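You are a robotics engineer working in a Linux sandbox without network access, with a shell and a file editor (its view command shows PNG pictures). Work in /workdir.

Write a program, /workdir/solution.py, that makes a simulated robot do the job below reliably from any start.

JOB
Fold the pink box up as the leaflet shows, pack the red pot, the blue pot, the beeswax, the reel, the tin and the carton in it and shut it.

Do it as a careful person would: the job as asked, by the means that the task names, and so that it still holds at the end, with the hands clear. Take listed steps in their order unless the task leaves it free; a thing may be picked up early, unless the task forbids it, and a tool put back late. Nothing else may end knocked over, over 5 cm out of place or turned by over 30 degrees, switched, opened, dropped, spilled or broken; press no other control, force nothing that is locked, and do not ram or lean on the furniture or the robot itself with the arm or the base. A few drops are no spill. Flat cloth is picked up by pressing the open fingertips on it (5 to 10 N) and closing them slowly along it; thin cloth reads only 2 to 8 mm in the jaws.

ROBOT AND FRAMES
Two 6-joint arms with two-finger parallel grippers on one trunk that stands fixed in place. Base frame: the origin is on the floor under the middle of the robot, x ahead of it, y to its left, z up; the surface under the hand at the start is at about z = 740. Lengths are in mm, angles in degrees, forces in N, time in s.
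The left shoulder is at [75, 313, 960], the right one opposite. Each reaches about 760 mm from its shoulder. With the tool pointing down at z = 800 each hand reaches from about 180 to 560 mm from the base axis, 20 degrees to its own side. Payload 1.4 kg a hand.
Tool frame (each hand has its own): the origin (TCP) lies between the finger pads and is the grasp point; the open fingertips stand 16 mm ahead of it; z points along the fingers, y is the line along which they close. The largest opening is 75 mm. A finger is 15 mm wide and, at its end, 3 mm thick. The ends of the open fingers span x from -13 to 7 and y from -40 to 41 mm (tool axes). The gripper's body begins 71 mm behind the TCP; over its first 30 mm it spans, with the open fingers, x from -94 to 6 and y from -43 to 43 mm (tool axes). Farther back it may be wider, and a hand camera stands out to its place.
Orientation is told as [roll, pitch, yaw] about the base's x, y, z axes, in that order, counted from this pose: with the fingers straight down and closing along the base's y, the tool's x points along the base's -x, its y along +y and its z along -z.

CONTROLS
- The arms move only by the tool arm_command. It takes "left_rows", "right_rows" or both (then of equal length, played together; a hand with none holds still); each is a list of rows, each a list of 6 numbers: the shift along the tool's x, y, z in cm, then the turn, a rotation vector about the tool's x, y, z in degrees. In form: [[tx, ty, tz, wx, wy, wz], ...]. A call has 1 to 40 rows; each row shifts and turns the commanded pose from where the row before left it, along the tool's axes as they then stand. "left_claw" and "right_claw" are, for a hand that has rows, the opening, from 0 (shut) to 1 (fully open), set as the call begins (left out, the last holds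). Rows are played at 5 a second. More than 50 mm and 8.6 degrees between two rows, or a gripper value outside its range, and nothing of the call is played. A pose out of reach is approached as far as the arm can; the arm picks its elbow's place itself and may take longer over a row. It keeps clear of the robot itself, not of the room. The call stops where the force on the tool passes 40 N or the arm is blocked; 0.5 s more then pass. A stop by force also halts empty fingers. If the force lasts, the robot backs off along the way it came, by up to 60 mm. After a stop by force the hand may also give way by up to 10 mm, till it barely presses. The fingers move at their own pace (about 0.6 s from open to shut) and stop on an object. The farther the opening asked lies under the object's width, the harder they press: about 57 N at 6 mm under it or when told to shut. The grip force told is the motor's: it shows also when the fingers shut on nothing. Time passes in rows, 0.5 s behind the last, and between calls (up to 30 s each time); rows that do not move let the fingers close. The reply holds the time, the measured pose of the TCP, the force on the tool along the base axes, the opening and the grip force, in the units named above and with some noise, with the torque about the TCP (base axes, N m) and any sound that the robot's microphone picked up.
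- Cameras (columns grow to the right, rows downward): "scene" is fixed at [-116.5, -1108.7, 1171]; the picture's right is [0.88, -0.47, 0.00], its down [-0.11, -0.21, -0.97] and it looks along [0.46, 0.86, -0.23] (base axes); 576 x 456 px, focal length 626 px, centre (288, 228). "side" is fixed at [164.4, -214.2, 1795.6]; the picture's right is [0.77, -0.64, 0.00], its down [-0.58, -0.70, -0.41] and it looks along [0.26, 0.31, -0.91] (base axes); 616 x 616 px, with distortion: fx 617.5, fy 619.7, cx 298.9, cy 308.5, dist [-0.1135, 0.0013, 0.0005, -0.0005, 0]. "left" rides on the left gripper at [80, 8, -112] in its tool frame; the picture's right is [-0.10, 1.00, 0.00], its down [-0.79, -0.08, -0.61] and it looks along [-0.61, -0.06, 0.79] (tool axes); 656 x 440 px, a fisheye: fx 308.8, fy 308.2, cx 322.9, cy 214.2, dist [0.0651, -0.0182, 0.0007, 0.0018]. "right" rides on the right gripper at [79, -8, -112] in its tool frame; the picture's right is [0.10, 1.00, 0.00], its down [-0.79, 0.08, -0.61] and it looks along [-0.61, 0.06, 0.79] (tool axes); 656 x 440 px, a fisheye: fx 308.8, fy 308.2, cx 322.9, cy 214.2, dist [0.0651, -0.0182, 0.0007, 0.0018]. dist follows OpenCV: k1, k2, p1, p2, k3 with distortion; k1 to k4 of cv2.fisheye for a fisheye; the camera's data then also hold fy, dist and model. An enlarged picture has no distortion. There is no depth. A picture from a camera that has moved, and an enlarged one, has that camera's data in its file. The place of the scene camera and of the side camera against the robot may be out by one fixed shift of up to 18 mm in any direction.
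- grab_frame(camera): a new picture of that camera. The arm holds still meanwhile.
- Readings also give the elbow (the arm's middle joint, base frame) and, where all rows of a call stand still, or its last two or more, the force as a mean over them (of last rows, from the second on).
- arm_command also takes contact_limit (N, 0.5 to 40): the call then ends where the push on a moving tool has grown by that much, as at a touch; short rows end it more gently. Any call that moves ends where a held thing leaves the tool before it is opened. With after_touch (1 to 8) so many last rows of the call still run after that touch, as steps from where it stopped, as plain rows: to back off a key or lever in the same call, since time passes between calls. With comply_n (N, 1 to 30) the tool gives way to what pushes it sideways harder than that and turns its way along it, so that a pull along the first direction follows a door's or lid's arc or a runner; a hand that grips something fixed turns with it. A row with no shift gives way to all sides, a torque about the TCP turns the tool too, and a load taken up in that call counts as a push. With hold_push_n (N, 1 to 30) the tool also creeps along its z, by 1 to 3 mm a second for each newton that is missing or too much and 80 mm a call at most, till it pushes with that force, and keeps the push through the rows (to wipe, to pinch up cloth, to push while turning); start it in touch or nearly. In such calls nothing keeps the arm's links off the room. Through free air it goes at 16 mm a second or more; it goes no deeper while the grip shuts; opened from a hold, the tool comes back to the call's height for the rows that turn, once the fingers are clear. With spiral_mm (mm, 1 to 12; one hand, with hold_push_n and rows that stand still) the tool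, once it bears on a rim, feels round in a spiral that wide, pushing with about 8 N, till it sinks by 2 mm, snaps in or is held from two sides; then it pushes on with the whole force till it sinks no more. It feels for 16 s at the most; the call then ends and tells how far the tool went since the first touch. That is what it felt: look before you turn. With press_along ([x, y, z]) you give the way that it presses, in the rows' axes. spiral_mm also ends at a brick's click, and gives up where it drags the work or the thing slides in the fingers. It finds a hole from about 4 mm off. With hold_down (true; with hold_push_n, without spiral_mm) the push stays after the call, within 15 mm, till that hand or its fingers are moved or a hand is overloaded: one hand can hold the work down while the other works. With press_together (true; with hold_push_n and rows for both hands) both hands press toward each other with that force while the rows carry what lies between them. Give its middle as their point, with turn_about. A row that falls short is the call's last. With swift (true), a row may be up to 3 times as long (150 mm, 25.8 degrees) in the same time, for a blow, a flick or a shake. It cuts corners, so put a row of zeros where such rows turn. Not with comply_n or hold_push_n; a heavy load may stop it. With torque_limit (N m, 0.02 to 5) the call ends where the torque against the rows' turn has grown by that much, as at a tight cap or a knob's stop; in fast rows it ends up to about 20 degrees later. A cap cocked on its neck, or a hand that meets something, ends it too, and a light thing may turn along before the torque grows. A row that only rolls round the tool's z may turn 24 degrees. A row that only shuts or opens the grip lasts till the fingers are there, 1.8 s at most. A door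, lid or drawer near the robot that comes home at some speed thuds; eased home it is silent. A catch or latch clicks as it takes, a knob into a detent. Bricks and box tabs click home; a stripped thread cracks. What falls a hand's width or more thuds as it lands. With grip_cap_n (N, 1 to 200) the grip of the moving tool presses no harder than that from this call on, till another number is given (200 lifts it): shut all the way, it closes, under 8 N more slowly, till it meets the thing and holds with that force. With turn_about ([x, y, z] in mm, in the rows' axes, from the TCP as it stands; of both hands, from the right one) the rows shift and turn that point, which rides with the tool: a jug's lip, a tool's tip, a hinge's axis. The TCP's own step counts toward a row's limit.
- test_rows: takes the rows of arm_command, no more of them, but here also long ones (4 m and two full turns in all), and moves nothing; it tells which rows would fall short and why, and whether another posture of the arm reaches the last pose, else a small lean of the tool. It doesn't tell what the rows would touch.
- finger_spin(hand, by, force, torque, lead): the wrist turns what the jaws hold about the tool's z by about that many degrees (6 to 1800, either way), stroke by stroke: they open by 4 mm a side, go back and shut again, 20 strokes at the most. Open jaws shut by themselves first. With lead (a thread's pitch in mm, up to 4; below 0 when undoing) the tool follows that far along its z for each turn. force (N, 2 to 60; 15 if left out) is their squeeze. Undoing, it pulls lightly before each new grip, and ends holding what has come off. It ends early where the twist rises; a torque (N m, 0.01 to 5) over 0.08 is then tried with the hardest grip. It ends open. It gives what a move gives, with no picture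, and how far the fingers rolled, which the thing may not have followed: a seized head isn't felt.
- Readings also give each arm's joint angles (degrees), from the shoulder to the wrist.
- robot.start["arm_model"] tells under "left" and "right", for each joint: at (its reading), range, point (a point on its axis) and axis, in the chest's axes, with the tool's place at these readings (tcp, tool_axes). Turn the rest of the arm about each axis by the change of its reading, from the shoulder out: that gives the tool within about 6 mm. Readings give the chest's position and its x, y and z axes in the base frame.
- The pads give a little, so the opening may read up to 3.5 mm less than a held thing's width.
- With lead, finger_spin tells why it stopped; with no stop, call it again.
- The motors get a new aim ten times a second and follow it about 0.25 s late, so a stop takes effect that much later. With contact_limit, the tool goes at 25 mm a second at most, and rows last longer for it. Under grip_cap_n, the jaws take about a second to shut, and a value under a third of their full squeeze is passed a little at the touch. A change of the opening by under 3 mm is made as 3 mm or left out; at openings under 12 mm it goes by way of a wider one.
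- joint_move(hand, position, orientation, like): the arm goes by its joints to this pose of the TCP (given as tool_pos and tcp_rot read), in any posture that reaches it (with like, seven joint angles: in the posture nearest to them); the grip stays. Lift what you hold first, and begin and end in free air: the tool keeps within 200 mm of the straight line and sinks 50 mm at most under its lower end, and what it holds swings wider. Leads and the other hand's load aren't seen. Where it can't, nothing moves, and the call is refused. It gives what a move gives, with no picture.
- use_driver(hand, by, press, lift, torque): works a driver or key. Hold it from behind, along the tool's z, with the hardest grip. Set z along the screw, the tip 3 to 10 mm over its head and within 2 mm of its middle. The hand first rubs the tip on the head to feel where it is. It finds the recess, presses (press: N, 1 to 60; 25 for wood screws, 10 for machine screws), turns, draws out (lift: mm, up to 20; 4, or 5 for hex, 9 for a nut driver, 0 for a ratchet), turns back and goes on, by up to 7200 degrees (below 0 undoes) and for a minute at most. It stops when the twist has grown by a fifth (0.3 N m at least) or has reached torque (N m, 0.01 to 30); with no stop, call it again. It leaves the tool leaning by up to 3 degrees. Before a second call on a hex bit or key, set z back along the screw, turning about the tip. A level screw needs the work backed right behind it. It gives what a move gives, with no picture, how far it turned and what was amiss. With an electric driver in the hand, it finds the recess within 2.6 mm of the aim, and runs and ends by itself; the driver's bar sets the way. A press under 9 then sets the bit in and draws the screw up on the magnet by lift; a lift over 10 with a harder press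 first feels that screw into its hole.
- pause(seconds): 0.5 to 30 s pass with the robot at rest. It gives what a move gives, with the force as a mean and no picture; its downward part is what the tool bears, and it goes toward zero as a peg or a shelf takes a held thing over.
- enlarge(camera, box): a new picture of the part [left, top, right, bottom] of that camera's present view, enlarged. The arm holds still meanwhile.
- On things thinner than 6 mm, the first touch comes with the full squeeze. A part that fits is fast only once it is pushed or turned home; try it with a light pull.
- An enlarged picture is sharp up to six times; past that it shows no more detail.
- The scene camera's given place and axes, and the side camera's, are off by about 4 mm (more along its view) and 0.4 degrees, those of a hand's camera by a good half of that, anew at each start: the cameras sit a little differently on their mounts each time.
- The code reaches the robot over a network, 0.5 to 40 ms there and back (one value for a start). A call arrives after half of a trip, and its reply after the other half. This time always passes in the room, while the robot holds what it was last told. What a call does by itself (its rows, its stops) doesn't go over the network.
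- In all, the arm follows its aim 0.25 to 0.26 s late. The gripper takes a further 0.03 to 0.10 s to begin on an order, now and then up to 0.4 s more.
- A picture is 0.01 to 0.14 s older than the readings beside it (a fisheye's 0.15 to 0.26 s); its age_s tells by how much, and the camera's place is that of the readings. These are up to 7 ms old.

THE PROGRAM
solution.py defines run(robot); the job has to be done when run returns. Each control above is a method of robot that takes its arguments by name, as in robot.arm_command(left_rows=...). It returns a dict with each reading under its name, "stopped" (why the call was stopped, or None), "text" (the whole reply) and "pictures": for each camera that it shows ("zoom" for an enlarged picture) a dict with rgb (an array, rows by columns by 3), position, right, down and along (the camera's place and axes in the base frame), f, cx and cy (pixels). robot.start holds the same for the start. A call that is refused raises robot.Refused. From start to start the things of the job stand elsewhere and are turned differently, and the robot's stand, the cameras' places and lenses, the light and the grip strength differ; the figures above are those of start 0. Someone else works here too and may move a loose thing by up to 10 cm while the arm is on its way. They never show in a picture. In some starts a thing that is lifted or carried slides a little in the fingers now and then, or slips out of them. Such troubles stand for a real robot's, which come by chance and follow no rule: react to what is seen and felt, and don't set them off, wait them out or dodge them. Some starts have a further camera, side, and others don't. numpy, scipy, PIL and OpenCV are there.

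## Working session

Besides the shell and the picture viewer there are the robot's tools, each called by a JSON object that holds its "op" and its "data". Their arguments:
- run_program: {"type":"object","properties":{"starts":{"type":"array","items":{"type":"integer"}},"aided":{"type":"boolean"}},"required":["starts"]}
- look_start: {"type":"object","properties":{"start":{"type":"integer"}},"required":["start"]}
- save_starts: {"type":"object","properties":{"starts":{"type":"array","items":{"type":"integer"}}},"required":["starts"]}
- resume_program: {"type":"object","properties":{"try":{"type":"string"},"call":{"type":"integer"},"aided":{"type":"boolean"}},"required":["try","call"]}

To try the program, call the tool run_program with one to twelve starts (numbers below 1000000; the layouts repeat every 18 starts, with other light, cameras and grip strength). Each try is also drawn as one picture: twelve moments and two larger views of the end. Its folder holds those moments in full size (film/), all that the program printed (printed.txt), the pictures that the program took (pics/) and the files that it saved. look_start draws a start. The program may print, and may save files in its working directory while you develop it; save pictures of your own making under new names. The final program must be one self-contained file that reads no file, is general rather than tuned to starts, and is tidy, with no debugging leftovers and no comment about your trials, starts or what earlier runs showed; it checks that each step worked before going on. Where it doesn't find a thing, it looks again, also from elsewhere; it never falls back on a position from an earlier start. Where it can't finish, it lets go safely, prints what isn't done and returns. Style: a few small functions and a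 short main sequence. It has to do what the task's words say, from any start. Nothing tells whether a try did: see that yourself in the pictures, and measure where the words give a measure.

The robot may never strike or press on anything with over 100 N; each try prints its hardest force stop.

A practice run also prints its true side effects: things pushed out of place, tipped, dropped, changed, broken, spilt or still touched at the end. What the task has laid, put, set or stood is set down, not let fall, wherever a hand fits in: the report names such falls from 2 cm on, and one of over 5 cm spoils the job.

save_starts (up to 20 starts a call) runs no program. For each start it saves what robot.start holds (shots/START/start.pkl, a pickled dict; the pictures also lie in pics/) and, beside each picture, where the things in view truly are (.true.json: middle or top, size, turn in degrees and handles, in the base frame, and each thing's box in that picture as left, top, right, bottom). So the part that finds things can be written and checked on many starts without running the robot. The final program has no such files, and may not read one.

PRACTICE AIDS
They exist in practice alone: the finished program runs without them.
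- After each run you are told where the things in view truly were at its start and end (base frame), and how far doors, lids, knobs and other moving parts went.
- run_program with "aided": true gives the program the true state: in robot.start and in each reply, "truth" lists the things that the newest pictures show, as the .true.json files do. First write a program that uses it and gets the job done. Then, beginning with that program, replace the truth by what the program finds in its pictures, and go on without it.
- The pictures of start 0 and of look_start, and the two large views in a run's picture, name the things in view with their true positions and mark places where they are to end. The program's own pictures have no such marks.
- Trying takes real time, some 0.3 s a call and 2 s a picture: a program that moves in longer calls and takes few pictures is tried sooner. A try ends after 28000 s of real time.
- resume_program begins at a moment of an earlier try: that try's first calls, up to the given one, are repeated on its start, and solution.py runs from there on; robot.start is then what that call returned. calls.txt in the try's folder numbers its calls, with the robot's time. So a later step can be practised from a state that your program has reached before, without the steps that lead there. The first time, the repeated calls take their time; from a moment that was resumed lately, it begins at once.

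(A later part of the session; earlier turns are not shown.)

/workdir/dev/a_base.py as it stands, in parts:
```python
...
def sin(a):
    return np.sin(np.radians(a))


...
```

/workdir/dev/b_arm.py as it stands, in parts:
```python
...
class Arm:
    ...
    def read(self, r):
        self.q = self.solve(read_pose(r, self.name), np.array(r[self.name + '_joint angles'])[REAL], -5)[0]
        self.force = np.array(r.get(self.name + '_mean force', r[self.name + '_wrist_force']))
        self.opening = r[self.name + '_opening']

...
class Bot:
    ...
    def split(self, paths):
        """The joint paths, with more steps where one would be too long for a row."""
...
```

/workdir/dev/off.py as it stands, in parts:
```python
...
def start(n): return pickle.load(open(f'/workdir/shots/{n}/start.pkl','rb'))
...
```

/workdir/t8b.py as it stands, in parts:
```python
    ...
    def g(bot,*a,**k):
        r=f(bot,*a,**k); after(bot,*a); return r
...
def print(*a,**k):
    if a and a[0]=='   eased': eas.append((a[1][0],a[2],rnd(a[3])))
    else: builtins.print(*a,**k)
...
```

```bash
cd /workdir; echo == 47; cut -c1-160 runs/090_start47/log.txt | head -90; echo == 45; awk '/CHECKPOINT packed/{f=1} f' runs/090_start45/log.txt | cut -c1-220
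```

```text
== 47
calibrated 12 1.5 [299.42  39.47] -12.6 (307.0, 42.0, 741.0, -12.0, 0)
   red pot 0.89 [540.  50.] 0 was None (array([539.5,  45.9, 751. ]), -177.0, 0)
   red pot 0.66 [537.5  45. ] 0 was None (array([539.5,  45.9, 751. ]), -177.0, 0)
   red pot 0.60 [537.5  45. ] 0 was None (array([539.5,  45.9, 751. ]), -177.0, 0)
   red pot 0.79 [537.5  52.5] 0 was None (array([539.5,  45.9, 751. ]), -177.0, 0)
   red pot 0.61 [537.5  42.5] 0 was None (array([539.5,  45.9, 751. ]), -177.0, 0)
   red pot 0.81 [537.5  47.5] 0 was None (array([539.5,  45.9, 751. ]), -177.0, 0)
   red pot 0.66 [537.5  47.5] 0 was None (array([539.5,  45.9, 751. ]), -177.0, 0)
   blue pot 0.88 [485.  -22.5] 0 was None (array([482.7, -25.5, 751. ]), -96.0, 0)
   blue pot 0.78 [482.5 -25. ] 0 was None (array([482.7, -25.5, 751. ]), -96.0, 0)
   blue pot 0.77 [482.5 -22.5] 0 was None (array([482.7, -25.5, 751. ]), -96.0, 0)
   blue pot 0.66 [480.  -27.5] 0 was None (array([482.7, -25.5, 751. ]), -96.0, 0)
   blue pot 0.81 [482.5 -17.5] 0 was None (array([482.7, -25.5, 751. ]), -96.0, 0)
   blue pot 0.69 [482.5 -27.5] 0 was None (array([482.7, -25.5, 751. ]), -96.0, 0)
   blue pot 0.73 [482.5 -25. ] 0 was None (array([482.7, -25.5, 751. ]), -96.0, 0)
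   blue pot 0.68 [480. -25.] 0 was None (array([482.7, -25.5, 751. ]), -96.0, 0)
   beeswax 0.72 [ 425. -230.] 0 was None (array([ 421.5, -234.9,  749. ]), -154.0, 0)
   beeswax 0.69 [ 422.5 -227.5] 0 was None (array([ 421.5, -234.9,  749. ]), -154.0, 0)
   beeswax 0.79 [ 420. -235.] 0 was None (array([ 421.5, -234.9,  749. ]), -154.0, 0)
   beeswax 0.65 [ 422.5 -232.5] 0 was None (array([ 421.5, -234.9,  749. ]), -154.0, 0)
   reel 0.82 [ 555.  -122.5] 0 was None (array([ 550.7, -125.2,  750. ]), 85.0, 0)
   reel 0.79 [ 552.5 -125. ] 0 was None (array([ 550.7, -125.2,  750. ]), 85.0, 0)
   reel 0.91 [ 552.5 -120. ] 0 was None (array([ 550.7, -125.2,  750. ]), 85.0, 0)
   reel 0.85 [ 550. -125.] 0 was None (array([ 550.7, -125.2,  750. ]), 85.0, 0)
   reel 0.94 [ 552.5 -117.5] 0 was None (array([ 550.7, -125.2,  750. ]), 85.0, 0)
   reel 0.96 [ 552.5 -125. ] 0 was None (array([ 550.7, -125.2,  750. ]), 85.0, 0)
   reel 0.96 [ 552.5 -125. ] 0 was None (array([ 550.7, -125.2,  750. ]), 85.0, 0)
   reel 0.88 [ 550.  -122.5] 0 was None (array([ 550.7, -125.2,  750. ]), 85.0, 0)
   carton 0.69 [ 472.5 -150. ] 48 was None (array([ 469.4, -152.4,  750. ]), 46.0, 0)
   carton 0.64 [ 470.  -152.5] 48 was None (array([ 469.4, -152.4,  750. ]), 46.0, 0)
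   carton 0.66 [ 470.  -147.5] 48 was None (array([ 469.4, -152.4,  750. ]), 46.0, 0)
   carton 0.58 [ 470.  -152.5] 48 was None (array([ 469.4, -152.4,  750. ]), 46.0, 0)
   carton 0.70 [ 470. -150.] 48 was None (array([ 469.4, -152.4,  750. ]), 46.0, 0)
   carton 0.58 [ 470. -150.] 48 was None (array([ 469.4, -152.4,  750. ]), 46.0, 0)
   tin 0.50 [625.   82.5] 0 was None (array([ 291.8, -296.5,  749. ]), 46.0, 0)
   tin 0.52 [ 785.  -277.5] 0 was None (array([ 291.8, -296.5,  749. ]), 46.0, 0)
   tin 0.90 [ 295.  -292.5] 0 was None (array([ 291.8, -296.5,  749. ]), 46.0, 0)
   tin 1.06 [ 292.5 -295. ] 0 was None (array([ 291.8, -296.5,  749. ]), 46.0, 0)
   tin 0.51 [ 567.5 -150. ] 0 was None (array([ 291.8, -296.5,  749. ]), 46.0, 0)
   tin 0.49 [787.5 -97.5] 0 was None (array([ 291.8, -296.5,  749. ]), 46.0, 0)
   tin 0.74 [ 295. -295.] 0 was None (array([ 291.8, -296.5,  749. ]), 46.0, 0)
   tin 0.53 [ 742.5 -132.5] 0 was None (array([ 291.8, -296.5,  749. ]), 46.0, 0)
CHECKPOINT found 47 t=49
   red pot 0.93 [539.  49.] 0 was [540.  50.] (array([539.5,  45.9, 751. ]), -177.0, 0)
took red pot left 152 25 l (236,59,5) d(2,-2,0) e(0,-2,-2) F(2,-0,-1) o37 | [307, 42, 741, -12] 
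down True l (258,73,5) d(-1,-0,0) e(1,2,-5) F(-1,0,-1) o37 | [307, 42, 741, -12] 
   blue pot 0.89 [481.  -23.5] 0 was [485.  -22.5] (array([482.7, -25.5, 751. ]), -96.0, 0)
took blue pot right -147 25 r (194,-17,5) d(2,3,-0) e(4,-1,0) F(0,0,-1) o37 | [307, 42, 741, -12] 
down True r (271,-206,4) d(-1,-1,-1) e(-3,2,-3) F(-1,-0,-2) o37 | [307, 42, 741, -12] 
   beeswax 0.88 [ 420.5 -233. ] 0 was [ 420. -235.] (array([ 421.5, -234.9,  749. ]), -154.0, 0)
took beeswax right -170 25 r (181,-238,3) d(1,1,-1) e(-2,-0,-3) F(2,1,-1) o36 | [307, 42, 741, -12] 
down True r (289,-287,4) d(-1,-0,-1) e(-5,2,1) F(-0,0,-1) o36 | [307, 42, 741, -12] 
   reel 0.81 [ 551.5 -121.5] 0 was [ 552.5 -125. ] (array([ 550.7, -125.2,  750. ]), 85.0, 0)
took reel right -160 25 r (286,-99,5) d(3,2,0) e(1,-4,-2) F(2,2,-1) o45 | [307, 42, 741, -12] 
down True r (305,-133,5) d(-1,2,1) e(-1,-1,4) F(-0,-1,-2) o45 | [307, 42, 741, -12] 
   tin 1.07 [ 294.5 -297.5] 0 was [ 292.5 -295. ] (array([ 291.8, -296.5,  749. ]), 46.0, 0)
   stop:  [('right hand out of reach, approached as far as the arm can', "row 1 (row 1: the arm would meet the robot's body; short by 4.0 mm and 0.0 degrees)")]
took tin right -179 25 r (52,-334,48) d(0,0,0) e(0,0,0) F(-0,0,-2) o55 | [307, 42, 741, -12] 
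down False r (52,-334,48) d(0,0,0) e(0,0,0) F(-0,0,-2) o55 | [307, 42, 741, -12] 
   tin 1.07 [ 293.5 -297. ] 0 was [ 294.5 -297.5] (array([ 291.8, -296.5,  749. ]), 46.0, 0)
   tin 1.05 [ 294.  -296.5] 0 was [ 293.5 -297. ] (array([ 291.8, -296.5,  749. ]), 46.0, 0)
   stop:  [('right hand out of reach, approached as far as the arm can', "row 2 (row 2: the arm would meet the robot's body; short by 10.0 mm and 0.0 degrees)")
took tin right -179 25 r (51,-334,47) d(0,0,0) e(0,0,0) F(-1,-1,-2) o55 | [307, 42, 741, -12] 
down False r (51,-334,47) d(0,0,0) e(0,0,0) F(-1,-1,-2) o55 | [307, 42, 741, -12] 
   tin 1.06 [ 293. -296.] 0 was [ 294.  -296.5] (array([ 291.8, -296.5,  749. ]), 46.0, 0)
   tin 1.08 [ 293.5 -295.5] 0 was [ 293. -296.] (array([ 291.8, -296.5,  749. ]), 46.0, 0)
   stop:  [('right hand out of reach, approached as far as the arm can', "row 1 (row 1: the arm would meet the robot's body; short by 4.0 mm and 0.0 degrees)")]
took tin right -179 25 r (49,-332,48) d(0,0,0) e(0,0,0) F(-1,1,-1) o55 | [307, 42, 741, -12] 
down False r (49,-332,48) d(0,0,0) e(0,0,0) F(-1,1,-1) o55 | [307, 42, 741, -12] 
   tin 1.08 [ 294.  -296.5] 0 was [ 293.5 -295.5] (array([ 291.8, -296.5,  749. ]), 46.0, 0)
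   tin 1.05 [ 294.5 -297.5] 0 was [ 294.  -296.5] (array([ 291.8, -296.5,  749. ]), 46.0, 0)
   stop:  [('right hand out of reach, approached as far as the arm can', "row 1 (row 1: the arm would meet the robot's body; short by 4.0 mm and 0.0 degrees)")]
took tin right -179 25 r (50,-334,47) d(0,0,0) e(0,0,0) F(1,0,-2) o55 | [307, 42, 741, -12] 
down False r (50,-334,47) d(0,0,0) e(0,0,0) F(1,0,-2) o55 | [307, 42, 741, -12] 
   tin 1.05 [ 293.5 -295.5] 0 was [ 294.5 -297.5] (array([ 291.8, -296.5,  749. ]), 46.0, 0)
   tin 1.04 [ 294.  -296.5] 0 was [ 293.5 -295.5] (array([ 291.8, -296.5,  749. ]), 46.0, 0)
   stop:  [('right hand out of reach, approached as far as the arm can', "row 1 (row 1: the arm would meet the robot's body; short by 4.0 mm and 0.0 degrees)")]
took tin right -179 25 r (50,-334,47) d(0,0,0) e(0,0,0) F(-1,-0,-3) o55 | [307, 42, 741, -12] 
down False r (50,-334,47) d(0,0,0) e(0,0,0) F(-1,-0,-3) o55 | [307, 42, 741, -12] 
   tin 1.05 [ 294.5 -296. ] 0 was [ 294.  -296.5] (array([ 291.8, -296.5,  749. ]), 46.0, 0)
   tin 1.06 [ 293.5 -297. ] 0 was [ 294.5 -296. ] (array([ 291.8, -296.5,  749. ]), 46.0, 0)
   stop:  [('right hand out of reach, approached as far as the arm can', "row 2 (row 2: the arm would meet the robot's body; short by 10.0 mm and 0.0 degrees)")
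took tin right -179 25 r (50,-335,48) d(0,0,0) e(0,0,0) F(1,-0,-1) o55 | [307, 42, 741, -12] 
down False r (50,-335,48) d(0,0,0) e(0,0,0) F(1,-0,-1) o55 | [307, 42, 741, -12] 
   tin 1.07 [ 294.  -296.5] 0 was [ 293.5 -297. ] (array([ 291.8, -296.5,  749. ]), 46.0, 0)
   tin 1.05 [ 294.5 -297.5] 0 was [ 294.  -296.5] (array([ 291.8, -296.5,  749. ]), 46.0, 0)
   stop:  [('right hand out of reach, approached as far as the arm can', "row 1 (row 1: the arm would meet the robot's body; short by 5.0 mm and 0.0 degrees)")]
took tin right -179 25 r (50,-336,47) d(0,0,0) e(0,0,0) F(1,1,-1) o55 | [307, 42, 741, -12] 
down False r (50,-336,47) d(0,0,0) e(0,0,0) F(1,1,-1) o55 | [307, 42, 741, -12] 
   tin 1.03 [ 293.5 -297. ] 0 was [ 294.5 -297.5] (array([ 291.8, -296.5,  749. ]), 46.0, 0)
== 45
CHECKPOINT packed 643 t=1186
gripped r (-2,-81,22) d(-1,-2,-5) e(-7,3,-3) F(-0,-1,-9) o9 | [391, -32, 741, 0] inner=93.0
upright l (-2,58,114) d(-2,2,-3) e(-2,2,1) F(2,-4,-0) o0 r (-2,-81,22) d(-2,-2,-5) e(-7,4,-3) F(-1,-1,-8) o9 | [391, -32, 741, 0] 
clamp l (-5,82,69) d(-5,1,-5) e(4,8,-2) F(-2,-1,-2) o75 r (-4,-90,25) d(-4,-4,-5) e(-8,12,-3) F(1,2,-2) o0 | [391, -37, 741, 0] back=90.5 lid=19.9
clamp l (-4,76,63) d(-4,3,-4) e(4,8,3) F(-0,-2,-2) o75 r (-4,-90,25) d(-4,-4,-5) e(-8,12,-3) F(0,2,-0) o0 | [391, -37, 741, 0] lid=26.2
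clamp l (-4,63,62) d(-4,1,-4) e(-2,6,-2) F(0,-2,1) o75 r (-4,-89,25) d(-4,-4,-5) e(-8,11,-4) F(-1,2,-2) o0 | [391, -37, 741, 0] lid=44.8
clamp l (-2,49,66) d(-2,-5,3) e(-16,-1,-7) F(1,-3,-1) o75 r (-5,-86,24) d(-5,-1,-6) e(-8,13,-1) F(1,3,-2) o0 | [392, -34, 741, 0] lid=54.3
clamp l (-2,46,63) d(-2,-5,3) e(-18,2,-6) F(3,-4,-1) o75 r (-5,-86,24) d(-5,-1,-6) e(-8,13,-1) F(2,3,-1) o0 | [392, -34, 741, 0] lid=60.2
  steer 2 l (-2,47,59) d(-2,-0,-1) e(2,4,-1) F(1,-2,-2) o75 r (-3,-92,26) d(-3,-1,-4) e(-3,7,2) F(-0,0,0) o0 | [392, -35, 741, 0] lid=63.9
  steer 2 l (-0,46,59) d(-0,-1,-1) e(2,1,0) F(1,-0,-1) o75 r (2,-108,95) d(2,0,4) e(-3,-5,-11) F(1,1,-0) o0 | [392, -35, 741, 0] 
  steer 0 l (-1,46,59) d(-1,-1,-1) e(-6,1,0) F(0,-2,-2) o75 r (1,-95,86) d(1,2,-1) e(4,-2,4) F(3,3,0) o0 | [392, -35, 741, 0] flap=61.3
  steer 2 l (-1,46,60) d(-1,-1,-0) e(-5,2,0) F(2,-4,-3) o75 r (-0,-87,80) d(0,-0,-3) e(-1,-3,5) F(2,4,1) o0 | [392, -36, 741, 0] flap=76.7
  steer 2 l (-1,44,62) d(-1,-4,2) e(-11,2,-2) F(1,-3,-4) o75 r (0,-75,81) d(0,3,1) e(6,1,1) F(-3,1,3) o0 | [392, -40, 741, -1] flap=98.2 lid=60.7
  steer 2 l (-0,47,62) d(-0,-3,2) e(-6,-2,-2) F(2,-3,-5) o75 r (0,-68,77) d(0,2,-0) e(6,-10,17) F(-3,2,2) o0 | [392, -40, 741, -1] flap=103.4
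  steer 2 l (0,47,61) d(0,-1,3) e(2,-1,-2) F(2,-3,-4) o75 r (-0,-68,69) d(0,2,-2) e(8,-4,6) F(2,2,1) o0 | [393, -40, 741, -1] flap=105.1 lid=65.9
  steer 2 l (0,45,58) d(0,-1,2) e(-7,1,-2) F(3,-4,-6) o75 r (-0,-71,60) d(-0,-2,-3) e(-7,2,-0) F(1,2,1) o0 | [393, -40, 741, -1] flap=102.6 lid=69.8
  steer 2 l (0,43,57) d(0,-1,4) e(-3,0,-1) F(4,-4,-9) o75 r (-0,-72,54) d(0,-1,-2) e(-3,-2,1) F(-1,2,3) o0 | [393, -40, 741, -1] flap=105.0
  steer 2 l (-0,42,56) d(0,-1,5) e(-6,6,-2) F(2,-4,-13) o75 r (-0,-75,51) d(-0,-2,-4) e(-4,-0,-1) F(-3,1,1) o0 | [393, -40, 741, -1] flap=100.7
  steer 2 l (-0,46,57) d(0,3,6) e(3,4,2) F(3,-7,-16) o75 r (-0,-93,57) d(0,-11,-3) e(-22,-2,-5) F(2,6,6) o0 | [393, -41, 741, -1] back=85.8 flap=65.4 lid=78.5
left l (1,39,40) d(1,-0,-10) e(11,-1,-1) F(-0,-2,-9) o75 r (0,-150,114) d(0,0,-1) e(-5,-1,-1) F(1,1,2) o0 | [393, -41, 741, -1] back=87.4 bear-=89.4 flap=-15.0 lid=92.0
   juts 82 23.511032664551617
clamp l (-4,48,59) d(-4,-3,-2) e(-6,3,-3) F(1,-3,2) o75 r (-4,-84,25) d(-3,1,-5) e(-4,9,-1) F(-0,2,-1) o0 | [393, -30, 742, -1] back=90.5 lid=65.6
  steer 2 l (-0,47,60) d(-0,0,-1) e(1,1,1) F(5,-2,-1) o75 r (-5,-92,26) d(-5,-1,-4) e(-5,11,0) F(-1,0,1) o0 | [395, -33, 741, -1] back=86.4 lid=68.0
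  steer 2 l (-0,47,60) d(-0,-0,-0) e(1,1,0) F(2,-1,-1) o75 r (3,-108,93) d(3,0,2) e(-6,-6,-6) F(-2,-0,-1) o0 | [395, -34, 741, -1] flap=7.8
  steer 2 l (-2,49,59) d(-1,2,-1) e(3,8,0) F(-2,-4,-3) o75 r (1,-105,88) d(1,-9,1) e(-17,-2,-4) F(1,8,-1) o0 | [394, -32, 741, -1] flap=10.2 lid=71.3
  steer 2 l (-2,56,54) d(-1,11,-6) e(26,3,6) F(1,-6,-2) o75 r (1,-89,83) d(1,-3,-0) e(-3,-2,0) F(-1,9,-4) o0 | [394, -26, 767, 0] back=87.2 flap=-13.4 lid=91.7
  steer 2 l (-1,38,56) d(-1,2,-4) e(9,-1,1) F(4,-8,-0) o75 r (-1,-75,82) d(-1,2,2) e(4,-6,23) F(-4,6,-2) o0 | [392, -28, 741, -2] flap=-87.1 lid=83.7
  steer 2 l (-2,48,56) d(-2,4,-3) e(5,2,0) F(3,-10,-0) o75 r (-4,-68,76) d(-4,1,-1) e(4,4,5) F(-2,8,0) o0 | [390, -26, 741, -2] flap=-76.5 lid=85.6
  steer 2 l (2,34,62) d(2,-8,4) e(-17,-3,-2) F(0,-4,0) o75 r (-1,-58,74) d(-1,9,3) e(23,3,3) F(-2,3,-1) o0 | [396, -41, 741, 0] back=84.6 flap=-54.0 lid=71.1
  steer 2 l (3,46,60) d(3,-6,4) e(-9,-7,-2) F(1,1,-0) o75 r (-2,-66,61) d(-2,1,-2) e(1,3,4) F(-0,-0,-1) o0 | [396, -51, 741, 0] flap=-37.3 lid=72.8
  steer 1 l (1,50,55) d(1,-0,1) e(-1,2,-0) F(2,-1,-3) o75 r (0,-69,56) d(0,-0,-0) e(-1,-1,0) F(-2,-1,-0) o0 | [396, -51, 741, 0] lid=75.8
  steer 2 l (1,44,54) d(1,1,2) e(-1,1,-0) F(1,-1,-4) o75 r (-2,-73,53) d(-2,-2,-2) e(-2,2,-2) F(0,1,1) o0 | [396, -51, 741, 0] flap=-44.2 lid=77.8
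  steer 2 l (1,45,50) d(1,3,-0) e(7,-0,2) F(0,-1,-4) o75 r (0,-86,60) d(0,-4,0) e(-8,2,-0) F(0,1,1) o0 | [396, -50, 741, 0] flap=-52.4 lid=83.4
left l (0,44,46) d(0,4,-4) e(13,0,2) F(0,-0,-2) o75 r (-0,-150,114) d(-0,-0,-1) e(-2,2,-2) F(-0,-1,1) o0 | [396, -50, 741, 0] flap=-38.1 lid=87.5
   juts 83 9.613856740694413
clamp l (-4,47,60) d(-4,-4,-1) e(-5,1,-6) F(1,-3,0) o75 r (17,-73,53) d(17,12,23) e(52,-41,5) F(1,3,-8) o2 | [407, -26, 741, 5] back=89.0 flap=-41.5 lid=89.8
  steer 2 l (-2,36,57) d(-2,1,-3) e(6,5,-1) F(3,-2,-0) o75 r (16,-85,50) d(16,6,20) e(44,-35,1) F(0,7,-16) o2 | [407, -26, 741, 5] inner=89.9 top=89.2
  steer 2 l (2,35,59) d(2,-1,-2) e(0,-5,0) F(-2,0,1) o75 r (-3,-109,83) d(-3,-0,-8) e(-12,11,-3) F(-0,1,0) o2 | [384, -54, 751, -1] back=86.7 flap=-86.6
  steer 2 l (-2,34,60) d(-2,-1,0) e(-5,7,-1) F(1,1,1) o75 r (-2,-95,88) d(-2,1,0) e(3,5,4) F(-1,1,-1) o2 | [383, -45, 751, 0] flap=-83.3 lid=83.7
  steer 2 l (-1,34,61) d(-0,-1,0) e(-1,2,0) F(1,-0,2) o75 r (-0,-84,81) d(0,2,-2) e(5,-4,5) F(-1,-0,-0) o2 | [387, -31, 749, 1] lid=85.6
  steer 2 l (0,35,60) d(0,-1,-0) e(3,-0,0) F(-0,-3,-0) o75 r (3,-79,85) d(3,-2,5) e(4,-12,5) F(-1,3,-2) o2 | [389, -30, 748, 2] flap=-70.3 lid=83.7
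  steer 2 l (-0,41,57) d(-0,6,-2) e(19,1,4) F(-1,-5,-0) o75 r (-0,-72,72) d(0,-6,-5) e(-14,4,-8) F(-2,5,-0) o2 | [387, -20, 750, 1] flap=-66.1 lid=89.1
  steer 2 l (-4,42,54) d(-4,15,-4) e(33,14,9) F(-0,-11,-1) o75 r (0,-69,69) d(0,-4,-2) e(-6,-2,1) F(-2,9,-1) o2 | [386, -9, 749, 3] flap=-55.9
  steer 2 l (-3,34,50) d(-3,17,-6) e(35,8,6) F(3,-13,-3) o75 r (1,-75,59) d(1,-10,-4) e(-16,-4,-2) F(1,15,-4) o2 | [389, -7, 747, 4] flap=-52.0 lid=92.6
  steer 2 l (-1,37,45) d(-1,22,-8) e(43,9,11) F(2,-15,-2) o75 r (4,-71,57) d(4,-4,1) e(-3,-13,2) F(0,16,-8) o2 | [393, 0, 745, 5] flap=-48.8
  steer 2 l (-0,32,47) d(-0,23,-5) e(42,7,9) F(1,-16,-3) o75 r (4,-75,56) d(4,-6,1) e(-3,-9,-3) F(3,19,-9) o2 | [394, 1, 745, 4] 
  steer 2 l (-3,29,47) d(-3,22,-3) e(38,14,11) F(1,-13,-5) o75 r (3,-81,56) d(3,1,-4) e(-2,-16,6) F(-1,7,0) o2 | [392, -2, 744, 5] 
left l (-1,-30,61) d(-1,-38,11) e(-74,-8,-16) F(2,-1,-3) o75 r (6,-148,109) d(7,2,-6) e(-4,-23,13) F(-1,-3,2) o2 | [392, -76, 744, 6] flap=-28.2 lid=72.2
   juts 84 0.0
push 7 l (-2,28,42) d(-2,-19,-3) e(-45,3,-3) F(-1,4,-4) o75 | [390, -39, 741, 6] flap=-40.8 lid=93.2
push 11 l (-2,27,41) d(-2,-19,-4) e(-46,2,-4) F(-0,3,-6) o75 | [390, -39, 741, 6] 
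off l (-4,178,131) d(-2,1,0) e(-1,2,-1) F(-2,1,0) o75 | [390, -39, 741, 6] lid=69.3
   look failed 85 0.206
   look failed 86 0.223
FAILED the box does not look as it should
   eased right 6 [ 322.    7. 1017.]
```

```bash
cd /workdir; cat > tk.py <<'E'
import sys,re,glob,numpy as np
for run in sys.argv[1:]:
  for d in sorted(glob.glob(f'/workdir/runs/{run}*'),key=lambda d:int(re.search(r'start(\d+)',d)[1])):
    L=open(d+'/log.txt').read().split('CHECKPOINT packed')[-1].splitlines()
    A={'back':90,'lid':0,'flap':55}; row=[]; k=0
    for l in L:
        for n,v in re.findall(r' (back|lid|flap)=(-?[\d.]+)',l):
            if '|' in l: A[n]=float(v)
        if l.startswith('clamp'): k=0
        if l.startswith('  steer'):
            k+=1
            m=re.findall(r' ([lr]) \((.*?)\) d\((.*?)\) e\(.*?\) F\((.*?)\) o(\d+)',l)
            b=[x for x in m if x[4]=='75'][0]; g=[x for x in m if x[4]!='75'][0]
            s=A['back']+A['lid']; tipz=48+153.5*np.sin(np.radians(s))+39.6*np.sin(np.radians(s+A['flap']))
            if k>=5: row.append(f"{s:.0f}/f{A['flap']:.0f}/m{float(g[1].split(',')[2])-tipz:.0f}/d{b[2].split(',')[2]}/F{b[3].split(',')[2]}".ljust(22))
        if l.startswith('left') and row: print(d.split('/')[-1][:3],d.split('start')[1].ljust(3),''.join(row),'flap',A['flap']); row=[]
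E
python3 tk.py 087 088 089 090
```

```text
088 6   157/f94/m17/d-1/F-1   161/f92/m15/d-4/F1    160/f100/m6/d2/F1     162/f109/m7/d3/F-2    166/f106/m9/d2/F-3    174/f93/m29/d-3/F-2   176/f90/m44/d-1/F-2    flap 89.9
089 20  152/f94/m-0/d4/F-3    152/f106/m-3/d3/F-3   159/f102/m3/d3/F-3    162/f104/m3/d2/F-5    162/f104/m0/d5/F-9    163/f100/m-0/d6/F-13  163/f84/m-0/d9/F-15    flap 59.4
089 20  151/f96/m-1/d3/F-5    154/f109/m1/d1/F-4    155/f104/m-1/d3/F-5   160/f110/m-2/d2/F-6   166/f121/m9/d-1/F-6   169/f114/m17/d-2/F-6  179/f85/m52/d-8/F-0    flap 85.4
089 21  155/f100/m12/d-1/F-3  160/f100/m16/d-3/F-0  160/f100/m9/d2/F-0    164/f106/m9/d1/F-3    167/f106/m11/d2/F-2   170/f96/m19/d2/F-2    175/f90/m41/d-1/F-1    flap 90.5
089 22  158/f91/m20/d-2/F-0   164/f91/m20/d-3/F1    164/f97/m18/d-2/F1    168/f106/m19/d-1/F2   168/f110/m15/d0/F0    168/f108/m13/d2/F-1   168/f91/m20/d3/F-2     flap 91.4
089 25  153/f101/m0/d2/F-1    153/f108/m-2/d2/F-3   156/f108/m1/d3/F-3    160/f108/m-1/d2/F-4   162/f108/m-2/d4/F-8   164/f104/m-1/d4/F-10  164/f79/m1/d7/F-16     flap 24.3
089 25  154/f101/m10/d1/F-3   158/f101/m13/d-2/F-1  161/f101/m10/d-0/F-1  163/f108/m10/d1/F-1   165/f108/m6/d1/F-1    170/f100/m18/d-0/F-2  174/f90/m43/d-2/F-1    flap 89.9
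089 26  152/f100/m-1/d3/F-4   154/f104/m1/d2/F-4    156/f104/m-2/d3/F-5   160/f104/m-1/d2/F-7   162/f108/m-1/d5/F-9   163/f102/m-0/d6/F-12  163/f87/m3/d10/F-14    flap 60.3
089 26  155/f92/m3/d-0/F-1    155/f106/m3/d0/F-1    159/f106/m6/d2/F-2    163/f108/m7/d1/F-1    165/f108/m10/d2/F-3   169/f102/m15/d1/F-2   175/f90/m42/d-2/F-1    flap 89.6
089 30  157/f98/m13/d-1/F-2   159/f96/m13/d-2/F-0   161/f99/m11/d1/F-2    166/f103/m13/d-1/F-2  168/f112/m15/d1/F-3   170/f100/m21/d1/F-2   177/f89/m48/d-3/F-1    flap 88.8
089 32  158/f92/m15/d-0/F1    157/f103/m10/d1/F1    161/f105/m9/d4/F-2    162/f107/m6/d1/F-2    166/f107/m10/d2/F-2   173/f91/m28/d-2/F-2   176/f91/m42/d-2/F-3    flap 90.9
089 33  151/f98/m-2/d3/F-4    151/f105/m-6/d2/F-4   154/f105/m-3/d4/F-3   161/f101/m-2/d1/F-5   162/f107/m-2/d4/F-9   162/f103/m-5/d5/F-11  165/f69/m-0/d6/F-16    flap 4.3
089 33  155/f105/m13/d0/F-3   160/f92/m12/d-4/F-0   160/f97/m8/d-1/F1     165/f108/m10/d-2/F0   165/f117/m7/d0/F1     165/f105/m7/d4/F-2    169/f91/m25/d1/F-1     flap 91.3
089 35  149/f103/m-4/d5/F-4   152/f103/m-4/d3/F-4   155/f100/m-5/d2/F-6   159/f102/m-7/d2/F-7   161/f108/m-4/d3/F-9   161/f101/m-5/d6/F-12  163/f72/m-3/d7/F-16    flap 59.6
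089 35  156/f95/m15/d-0/F-1   161/f95/m15/d-2/F0    163/f101/m12/d-0/F1   163/f105/m11/d1/F-1   168/f110/m14/d2/F-2   168/f108/m13/d2/F-4   174/f90/m42/d-1/F-1    flap 90.3
090 36  155/f97/m4/d2/F-4     155/f104/m3/d2/F-4    155/f106/m-1/d4/F-6   160/f106/m-3/d2/F-6   162/f106/m-2/d4/F-10  164/f106/m-1/d5/F-12  163/f74/m-1/d9/F-17    flap 59.7
090 36  153/f92/m1/d2/F-3     153/f107/m-2/d2/F-4   157/f107/m-1/d3/F-3   159/f109/m-4/d2/F-6   163/f109/m-1/d3/F-9   163/f109/m-2/d6/F-11  163/f84/m-0/d9/F-15    flap 62.9
090 36  158/f88/m16/d-0/F2    162/f106/m21/d0/F0    163/f106/m11/d1/F1    163/f112/m11/d2/F-1   167/f112/m13/d2/F-3   168/f107/m13/d1/F-3   177/f89/m49/d-4/F-2    flap 89.0
090 38  155/f85/m4/d-1/F-0    160/f99/m15/d-1/F-0   161/f99/m9/d0/F1      164/f99/m9/d2/F-2     168/f104/m13/d2/F-4   171/f96/m23/d1/F-3    180/f87/m56/d-4/F-1    flap 87.0
090 39  157/f95/m14/d-1/F0    160/f95/m13/d-1/F1    160/f100/m9/d2/F-2    162/f103/m6/d2/F-2    165/f107/m5/d2/F-2    171/f96/m20/d0/F-3    175/f90/m43/d-1/F-2    flap 90.2
090 41  150/f106/m-1/d3/F-5   154/f106/m2/d2/F-5    156/f101/m-2/d3/F-6   160/f104/m-4/d1/F-6   162/f112/m-2/d4/F-8   162/f103/m-5/d5/F-12  165/f78/m3/d7/F-17     flap 1.4
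090 41  148/f118/m-4/d4/F-7   151/f113/m-4/d2/F-5   153/f107/m-5/d2/F-5   159/f104/m-7/d0/F-6   159/f111/m-10/d3/F-8  170/f124/m14/d-6/F-8  178/f85/m51/d-9/F-0    flap 85.2
090 42  157/f88/m10/d-2/F0    157/f101/m10/d-1/F1   157/f101/m2/d4/F-0    160/f106/m-1/d3/F-3   166/f106/m9/d1/F-2    174/f91/m29/d-3/F-2   174/f91/m38/d-1/F-2    flap 90.8
090 45  151/f98/m-4/d2/F-4    151/f103/m-7/d2/F-5   156/f105/m-1/d3/F-4   160/f103/m-0/d2/F-6   160/f105/m-6/d4/F-9   160/f101/m-10/d5/F-13 164/f65/m-2/d6/F-16    flap -15.0
090 45  171/f-87/m-30/d-4/F-0 173/f-76/m-31/d-3/F-0 156/f-54/m-76/d4/F0   157/f-37/m-80/d4/F-0  160/f-37/m-77/d1/F-3  162/f-44/m-76/d2/F-4  168/f-52/m-56/d-0/F-4  flap -38.1
090 45  170/f-70/m-28/d-0/F-0 176/f-66/m-25/d-2/F-0 176/f-56/m-25/d-4/F-1 179/f-52/m-22/d-6/F-3 179/f-49/m-23/d-8/F-2 179/f-49/m-24/d-5/F-3 179/f-49/m-24/d-3/F-5  flap -28.2
090 49  151/f100/m-3/d5/F-3   151/f107/m-7/d4/F-4   155/f105/m-3/d4/F-5   160/f105/m-3/d2/F-7   160/f105/m-4/d7/F-11  163/f102/m-3/d7/F-12  163/f84/m0/d11/F-16    flap 59.6
090 49  156/f87/m11/d-1/F2    161/f101/m16/d-0/F2   161/f101/m13/d3/F0    164/f112/m11/d3/F-1   166/f117/m10/d2/F-4   170/f108/m17/d2/F-3   178/f88/m51/d-4/F-0    flap 88.2Traceback (most recent call last):
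  File "/workdir/tk.py", line 13, in <module>
    b=[x for x in m if x[4]=='75'][0]; g=[x for x in m if x[4]!='75'][0]
      ~~~~~~~~~~~~~~~~~~~~~~~~~~~~^^^
IndexError: list index out of range
```

```bash
cd /workdir; for d in runs/089_* runs/090_*; do echo "== $d"; awk '/CHECKPOINT gathered/{f=1} /CHECKPOINT open/{f=0} f' $d/log.txt | grep -E "lifted|look|upright" | head -4 | sed -e 's/t=[0-9]* wrong=[0-9.]* ([^)]*) ([^)]*)//' -e 's/e([^)]*) //g' | cut -c1-170; done
```

```text
== runs/089_start18
== runs/089_start20
lifted l (-0,167,196) d(-0,5,-2) F(0,-1,-0) o2 | [380, -35, 743, -2] flap=47.2 lid=12.7
   look 61  back=15.4/-0 lid=1.0/-0
upright l (-2,59,112) d(-2,2,-5) F(3,-4,-1) o0 r (-3,-79,25) d(-3,-1,-2) F(2,1,-9) o9 | [380, -34, 742, -1] lid=18.9
   look 62  back=33.6/-0 lid=6.0/19
== runs/089_start21
lifted l (0,169,198) d(0,6,0) F(4,-5,1) o2 | [390, -43, 743, 4] flap=45.8 lid=13.0
   look 70  back=17.0/-0 lid=-1.5/-0
upright l (1,58,115) d(1,1,-2) F(3,-3,-1) o0 r (-1,-79,25) d(-1,-1,-2) F(0,0,-10) o9 | [389, -41, 742, 4] lid=19.4
   look 71  back=35.2/-0 lid=5.5/19
== runs/089_start22
lifted l (0,166,198) d(0,3,0) F(5,-4,3) o2 | [375, -35, 743, -2] flap=47.8 lid=12.5
   look 55  back=20.0/-0 lid=-2.9/-0
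upright l (-1,57,116) d(-1,1,-1) F(3,-3,-0) o0 r (-0,-80,25) d(-1,-2,-2) F(-1,0,-9) o9 | [374, -35, 742, -1] lid=18.8
   look 56  back=37.9/-0 lid=2.6/19
== runs/089_start25
lifted l (1,166,196) d(1,4,-1) F(3,-3,2) o2 | [398, -37, 743, 1] flap=49.2 lid=12.6
   look 60  back=18.6/-0 lid=-3.7/-1
upright l (-1,58,112) d(-1,2,-5) F(2,-4,0) o0 r (-3,-79,24) d(-3,-1,-3) F(1,1,-8) o9 | [397, -36, 742, 1] lid=19.4
   look 61  back=36.8/-0 lid=3.5/19
== runs/089_start26
lifted l (-2,166,197) d(-2,4,0) F(6,-4,2) o2 | [375, -34, 743, -2] flap=48.8 lid=12.6
   look 69  back=16.1/-0 lid=-0.4/-0
upright l (-1,56,115) d(-2,-0,-2) F(4,-4,-1) o0 r (-2,-79,24) d(-2,-1,-3) F(0,1,-8) o9 | [375, -33, 742, -2] lid=20.2
   look 70  back=37.5/-0 lid=1.6/20
== runs/089_start29
== runs/089_start30
lifted l (-1,170,198) d(-1,7,0) F(3,-3,2) o2 | [384, -40, 743, 0] flap=48.1 lid=13.2
   look 68  back=12.4/-0 lid=3.7/-0
upright l (-0,56,115) d(-0,-1,-2) F(3,-4,0) o0 r (-1,-79,24) d(-1,-0,-3) F(0,0,-8) o9 | [384, -37, 743, 0] lid=20.9
   look 69  back=34.9/-0 lid=5.1/21
== runs/089_start31
== runs/089_start32
lifted l (1,167,197) d(2,4,-0) F(4,-4,2) o2 | [392, -39, 743, 3] flap=47.7 lid=12.9
   look 61  back=18.9/-0 lid=-1.5/-0
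upright l (-0,57,115) d(-0,-0,-2) F(2,-3,-1) o0 r (-2,-80,27) d(-2,-1,-0) F(-0,-1,-10) o9 | [391, -38, 742, 3] lid=19.9
   look 62  back=37.3/-0 lid=5.4/20
== runs/089_start33
lifted l (1,166,197) d(1,4,-0) F(3,-3,2) o2 | [395, -27, 743, -2] flap=48.7 lid=12.7
   look 72  back=23.5/-0 lid=-7.3/-0
upright l (-1,59,114) d(-1,2,-3) F(3,-3,-1) o0 r (-3,-78,23) d(-3,0,-4) F(-0,0,-8) o9 | [394, -25, 742, -2] lid=18.4
   look 73  back=36.6/-0 lid=2.2/18
== runs/089_start35
lifted l (-1,167,196) d(-0,5,-2) F(2,-5,1) o2 | [386, -27, 743, 1] flap=49.3 lid=12.9
   look 60  back=17.8/-0 lid=-1.8/-0
upright l (-1,58,114) d(-1,2,-3) F(2,-2,-1) o0 r (-2,-80,24) d(-2,-1,-3) F(1,0,-9) o9 | [385, -27, 742, 1] lid=18.3
   look 61  back=36.5/-0 lid=3.0/18
== runs/090_start36
lifted l (-1,169,195) d(-1,6,-2) F(2,-4,2) o2 | [394, -38, 742, 0] flap=48.9 lid=12.9
   look 70  back=16.5/-0 lid=-0.2/-0
upright l (-1,56,115) d(-1,-1,-2) F(2,-3,-1) o0 r (-1,-80,23) d(-1,-1,-4) F(2,0,-9) o9 | [394, -37, 742, 0] lid=19.9
   look 71  back=38.2/-0 lid=1.5/20
== runs/090_start37
lifted l (1,168,200) d(1,6,2) F(3,-2,1) o2 | [374, -31, 743, -9] flap=46.0 lid=13.1
   look 73  back=18.3/-0 lid=-1.4/-0
upright l (-2,57,115) d(-2,1,-2) F(3,-2,-1) o0 r (-2,-79,24) d(-2,-0,-3) F(0,0,-7) o9 | [374, -30, 742, -8] lid=19.4
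   look 74  back=36.4/-0 lid=2.2/19
== runs/090_start38
lifted l (-1,167,196) d(-1,5,-1) F(3,-3,2) o2 | [377, -38, 742, -2] flap=48.3 lid=12.4
   look 74  back=23.8/-0 lid=-9.0/-0
upright l (-1,58,113) d(-1,1,-4) F(3,-3,-0) o0 r (-1,-80,25) d(-1,-2,-2) F(1,1,-9) o9 | [377, -40, 742, -2] lid=18.5
   look 75  back=33.3/-0 lid=4.5/18
== runs/090_start39
lifted l (1,168,196) d(1,5,-1) F(5,-3,2) o2 | [381, -34, 743, -2] flap=48.3 lid=12.7
   look 85  back=20.0/-0 lid=-3.5/-0
upright l (0,59,115) d(0,2,-2) F(3,-2,0) o0 r (-2,-81,25) d(-2,-2,-2) F(1,1,-8) o9 | [381, -35, 742, -2] lid=16.7
   look 86  back=33.0/-0 lid=3.5/17
== runs/090_start41
lifted l (0,166,197) d(0,4,-1) F(3,-3,2) o2 | [376, -35, 743, -8] flap=46.6 lid=13.0
   look 69  back=15.4/-0 lid=2.4/-0
upright l (-2,59,113) d(-2,3,-4) F(3,-2,-1) o0 r (-3,-81,26) d(-3,-2,-1) F(1,2,-8) o9 | [376, -36, 742, -8] lid=17.3
   look 70  back=35.4/-0 lid=4.7/17
== runs/090_start42
lifted l (1,168,197) d(1,6,0) F(3,-3,2) o2 | [390, -43, 743, 3] flap=49.0 lid=12.7
   look 63  back=14.7/-0 lid=2.0/-0
upright l (0,58,114) d(0,2,-4) F(1,-2,-0) o0 r (-2,-79,25) d(-2,-1,-3) F(1,1,-8) o9 | [390, -44, 742, 4] lid=18.1
   look 64  back=33.8/-0 lid=6.0/18
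== runs/090_start45
lifted l (-1,167,197) d(-1,4,-0) F(4,-4,2) o2 | [390, -35, 743, 0] flap=45.8 lid=12.7
   look 66  back=14.7/-0 lid=1.3/-0
upright l (-2,59,115) d(-2,2,-2) F(5,-3,-1) o0 r (-1,-80,24) d(-1,-1,-3) F(0,-0,-8) o9 | [389, -34, 742, 0] lid=17.9
   look 67  back=32.0/-0 lid=8.4/18
== runs/090_start46
lifted l (-0,163,192) d(-0,1,-6) F(6,-5,4) o2 | [383, -43, 744, -3] flap=39.7 lid=43.3
   look 69  back=5.6/-0 lid=15.4/14
upright l (2,75,118) d(2,19,0) F(3,-10,-4) o0 r (-0,-87,24) d(-0,-9,-3) F(-1,2,-10) o9 | [383, -53, 741, -2] lid=82.6
   look 70  back=5.2/-0 lid=44.7/83
== runs/090_start47
== runs/090_start49
lifted l (0,166,197) d(0,5,0) F(3,-3,2) o2 | [378, -40, 743, -5] flap=49.5 lid=13.1
   look 80  back=18.7/-0 lid=-1.4/-0
upright l (1,57,113) d(0,0,-4) F(4,-4,-0) o0 r (-2,-79,23) d(-2,-1,-4) F(-1,-0,-9) o9 | [378, -40, 742, -5] lid=20.0
   look 81  back=36.1/-0 lid=3.0/20
== runs/090_start52
lifted r (1,167,197) d(1,5,-0) F(-2,-3,2) o2 | [382, 28, 743, -180] flap=50.7 lid=12.9
   look 71  back=16.7/-0 lid=-1.4/-0
upright l (2,-79,24) d(2,-0,-3) F(0,-0,-8) o9 r (0,58,116) d(0,1,-2) F(-0,-3,-1) o0 | [382, 27, 742, 180] lid=18.4
   look 72  back=35.9/-0 lid=2.2/18
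== runs/090_start67
lifted l (-2,166,197) d(-2,5,0) F(4,-4,2) o2 | [386, -33, 743, 2] flap=48.5 lid=13.0
   look 91  back=20.2/-0 lid=-4.4/-0
upright l (-2,57,115) d(-2,1,-2) F(3,-4,-1) o0 r (-1,-79,23) d(-1,-0,-4) F(-1,0,-10) o9 | [385, -32, 742, 3] lid=19.7
   look 92  back=35.7/-0 lid=4.8/20
```

```bash
cd /workdir; cat km.py; grep -n "look" runs/090_start46/log.txt | sed -e 's/t=[0-9]* //' | cut -c1-170 | sed -n 8,30p; python3 km.py 780 090_start46:68,69,70,73
```

```text
import sys,glob,pickle,numpy as np
from PIL import Image
fs=[]
for a in sys.argv[2:]:
    run,sel=a.split(':')
    for k in sel.split(','):
        R=sorted(glob.glob(f'/workdir/runs/{run}*'),key=len)[0]; fs+=sorted(glob.glob(f'{R}/k{int(k):03d}_*.pkl' if k.isdigit() else f'{R}/k*_{k}.pkl'))
w=int(sys.argv[1]); ims=[Image.fromarray(pickle.load(open(f,'rb'))['pic']['rgb']) for f in fs]; ims=[i.resize((w,int(i.height*w/i.width))) for i in ims]
c=min(len(ims),1650//w); h=max(i.height for i in ims)
W=Image.new('RGB',(w*c,h*((len(ims)+c-1)//c)))
for k,i in enumerate(ims): W.paste(i,(w*(k%c),h*(k//c)))
W.save('/workdir/pics/m1.png'); print([f.split('/')[-1][:-4] for f in fs])
115:   look 39 wrong=0.025 (390,-48,2) (389,-46,741,2,0) side+=87.9/88 side-=89.1/89 fear+=-16.6/-17 fear-=-38.2/-38
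118:   look 40 wrong=0.024 (388,-46,2) (389,-46,741,2,0) side+=87.7/88 side-=88.9/89 fear+=-16.6/-17 fear-=-38.2/-38
121:   look 41 wrong=0.021 (389,-48,1) (389,-46,741,2,0) side+=87.9/92 side-=89.4/90 fear+=72.8/72 fear-=13.3/13
125:   look 42 wrong=0.021 (388,-46,2) (389,-46,741,2,0) side+=85.7/86 side-=89.5/90 fear+=92.1/91 fear-=73.0/73
128:   look 43 wrong=0.021 (388,-47,2) (389,-47,741,2,0) side+=85.8/86 side-=85.1/86 fear+=92.5/91 fear-=92.9/92
131:   look 44 wrong=0.011 (387,-47,2) (388,-46,742,2,0) side+=85.5/86 side-=84.7/85 bear+=-14.2/-14 bear-=-38.6/-38
134:   look 45 wrong=0.012 (389,-45,2) (388,-46,742,2,0) side+=88.0/88 side-=89.3/85 bear+=72.7/72 bear-=27.8/28
138:   look 46 wrong=0.014 (387,-47,2) (388,-46,741,2,0) side+=86.7/87 side-=89.0/85 bear+=92.3/92 bear-=72.8/73
141:   look 47 wrong=0.015 (389,-44,2) (388,-46,741,2,0) side+=86.4/87 side-=85.9/86 bear+=92.1/92 bear-=92.7/92
144:   look 48 wrong=0.018 (388,-45,2) (388,-46,741,2,0) front=0.3/0 roll=0.2/1
151:   look 49 wrong=0.017 (388,-44,2) (388,-46,741,2,0) front=-1.3/-0 roll=12.2/11
158:   look 50 wrong=0.020 (387,-45,2) (388,-46,741,2,0) front=37.9/40 roll=16.8/14
172:   look 51 wrong=0.026 (389,-46,1) (388,-46,741,2,0) front=88.7/89 roll=183.9/179
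175:   look 52 wrong=0.021 (387,-45,2) (388,-46,741,2,0) wing+=1.0/0 wing-=1.9/0
182:   look 53 wrong=0.017 (389,-44,2) (388,-46,742,2,0) wing+=10.0/8 wing-=2.2/0
189:   look 54 wrong=0.016 (390,-43,2) (388,-45,742,2,0) wing+=27.8/24 wing-=2.2/0
199:   look 55 wrong=0.020 (391,-44,4) (390,-46,742,4,0) wing+=103.0/96 wing-=2.0/0
207:   look 56 wrong=0.019 (390,-43,4) (390,-45,742,4,0) wing+=95.4/95 wing-=12.3/10
217:   look 57 wrong=0.025 (385,-43,-2) (383,-44,742,-2,0) wing+=97.5/95 wing-=91.2/92
225:   look 58 wrong=0.015 (383,-44,-2) (383,-44,742,-2,0) flap=11.7/12
232:   look 59 wrong=0.015 (383,-43,-2) (382,-44,742,-2,0) flap=26.5/25
239:   look 60 wrong=0.016 (381,-43,-3) (382,-44,742,-2,0) flap=56.7/54
244:   look 62 wrong=0.026 (381,-43,-3) (382,-44,742,-2,0) 
['k068_look', 'k069_look', 'k070_look', 'k073_look']
```

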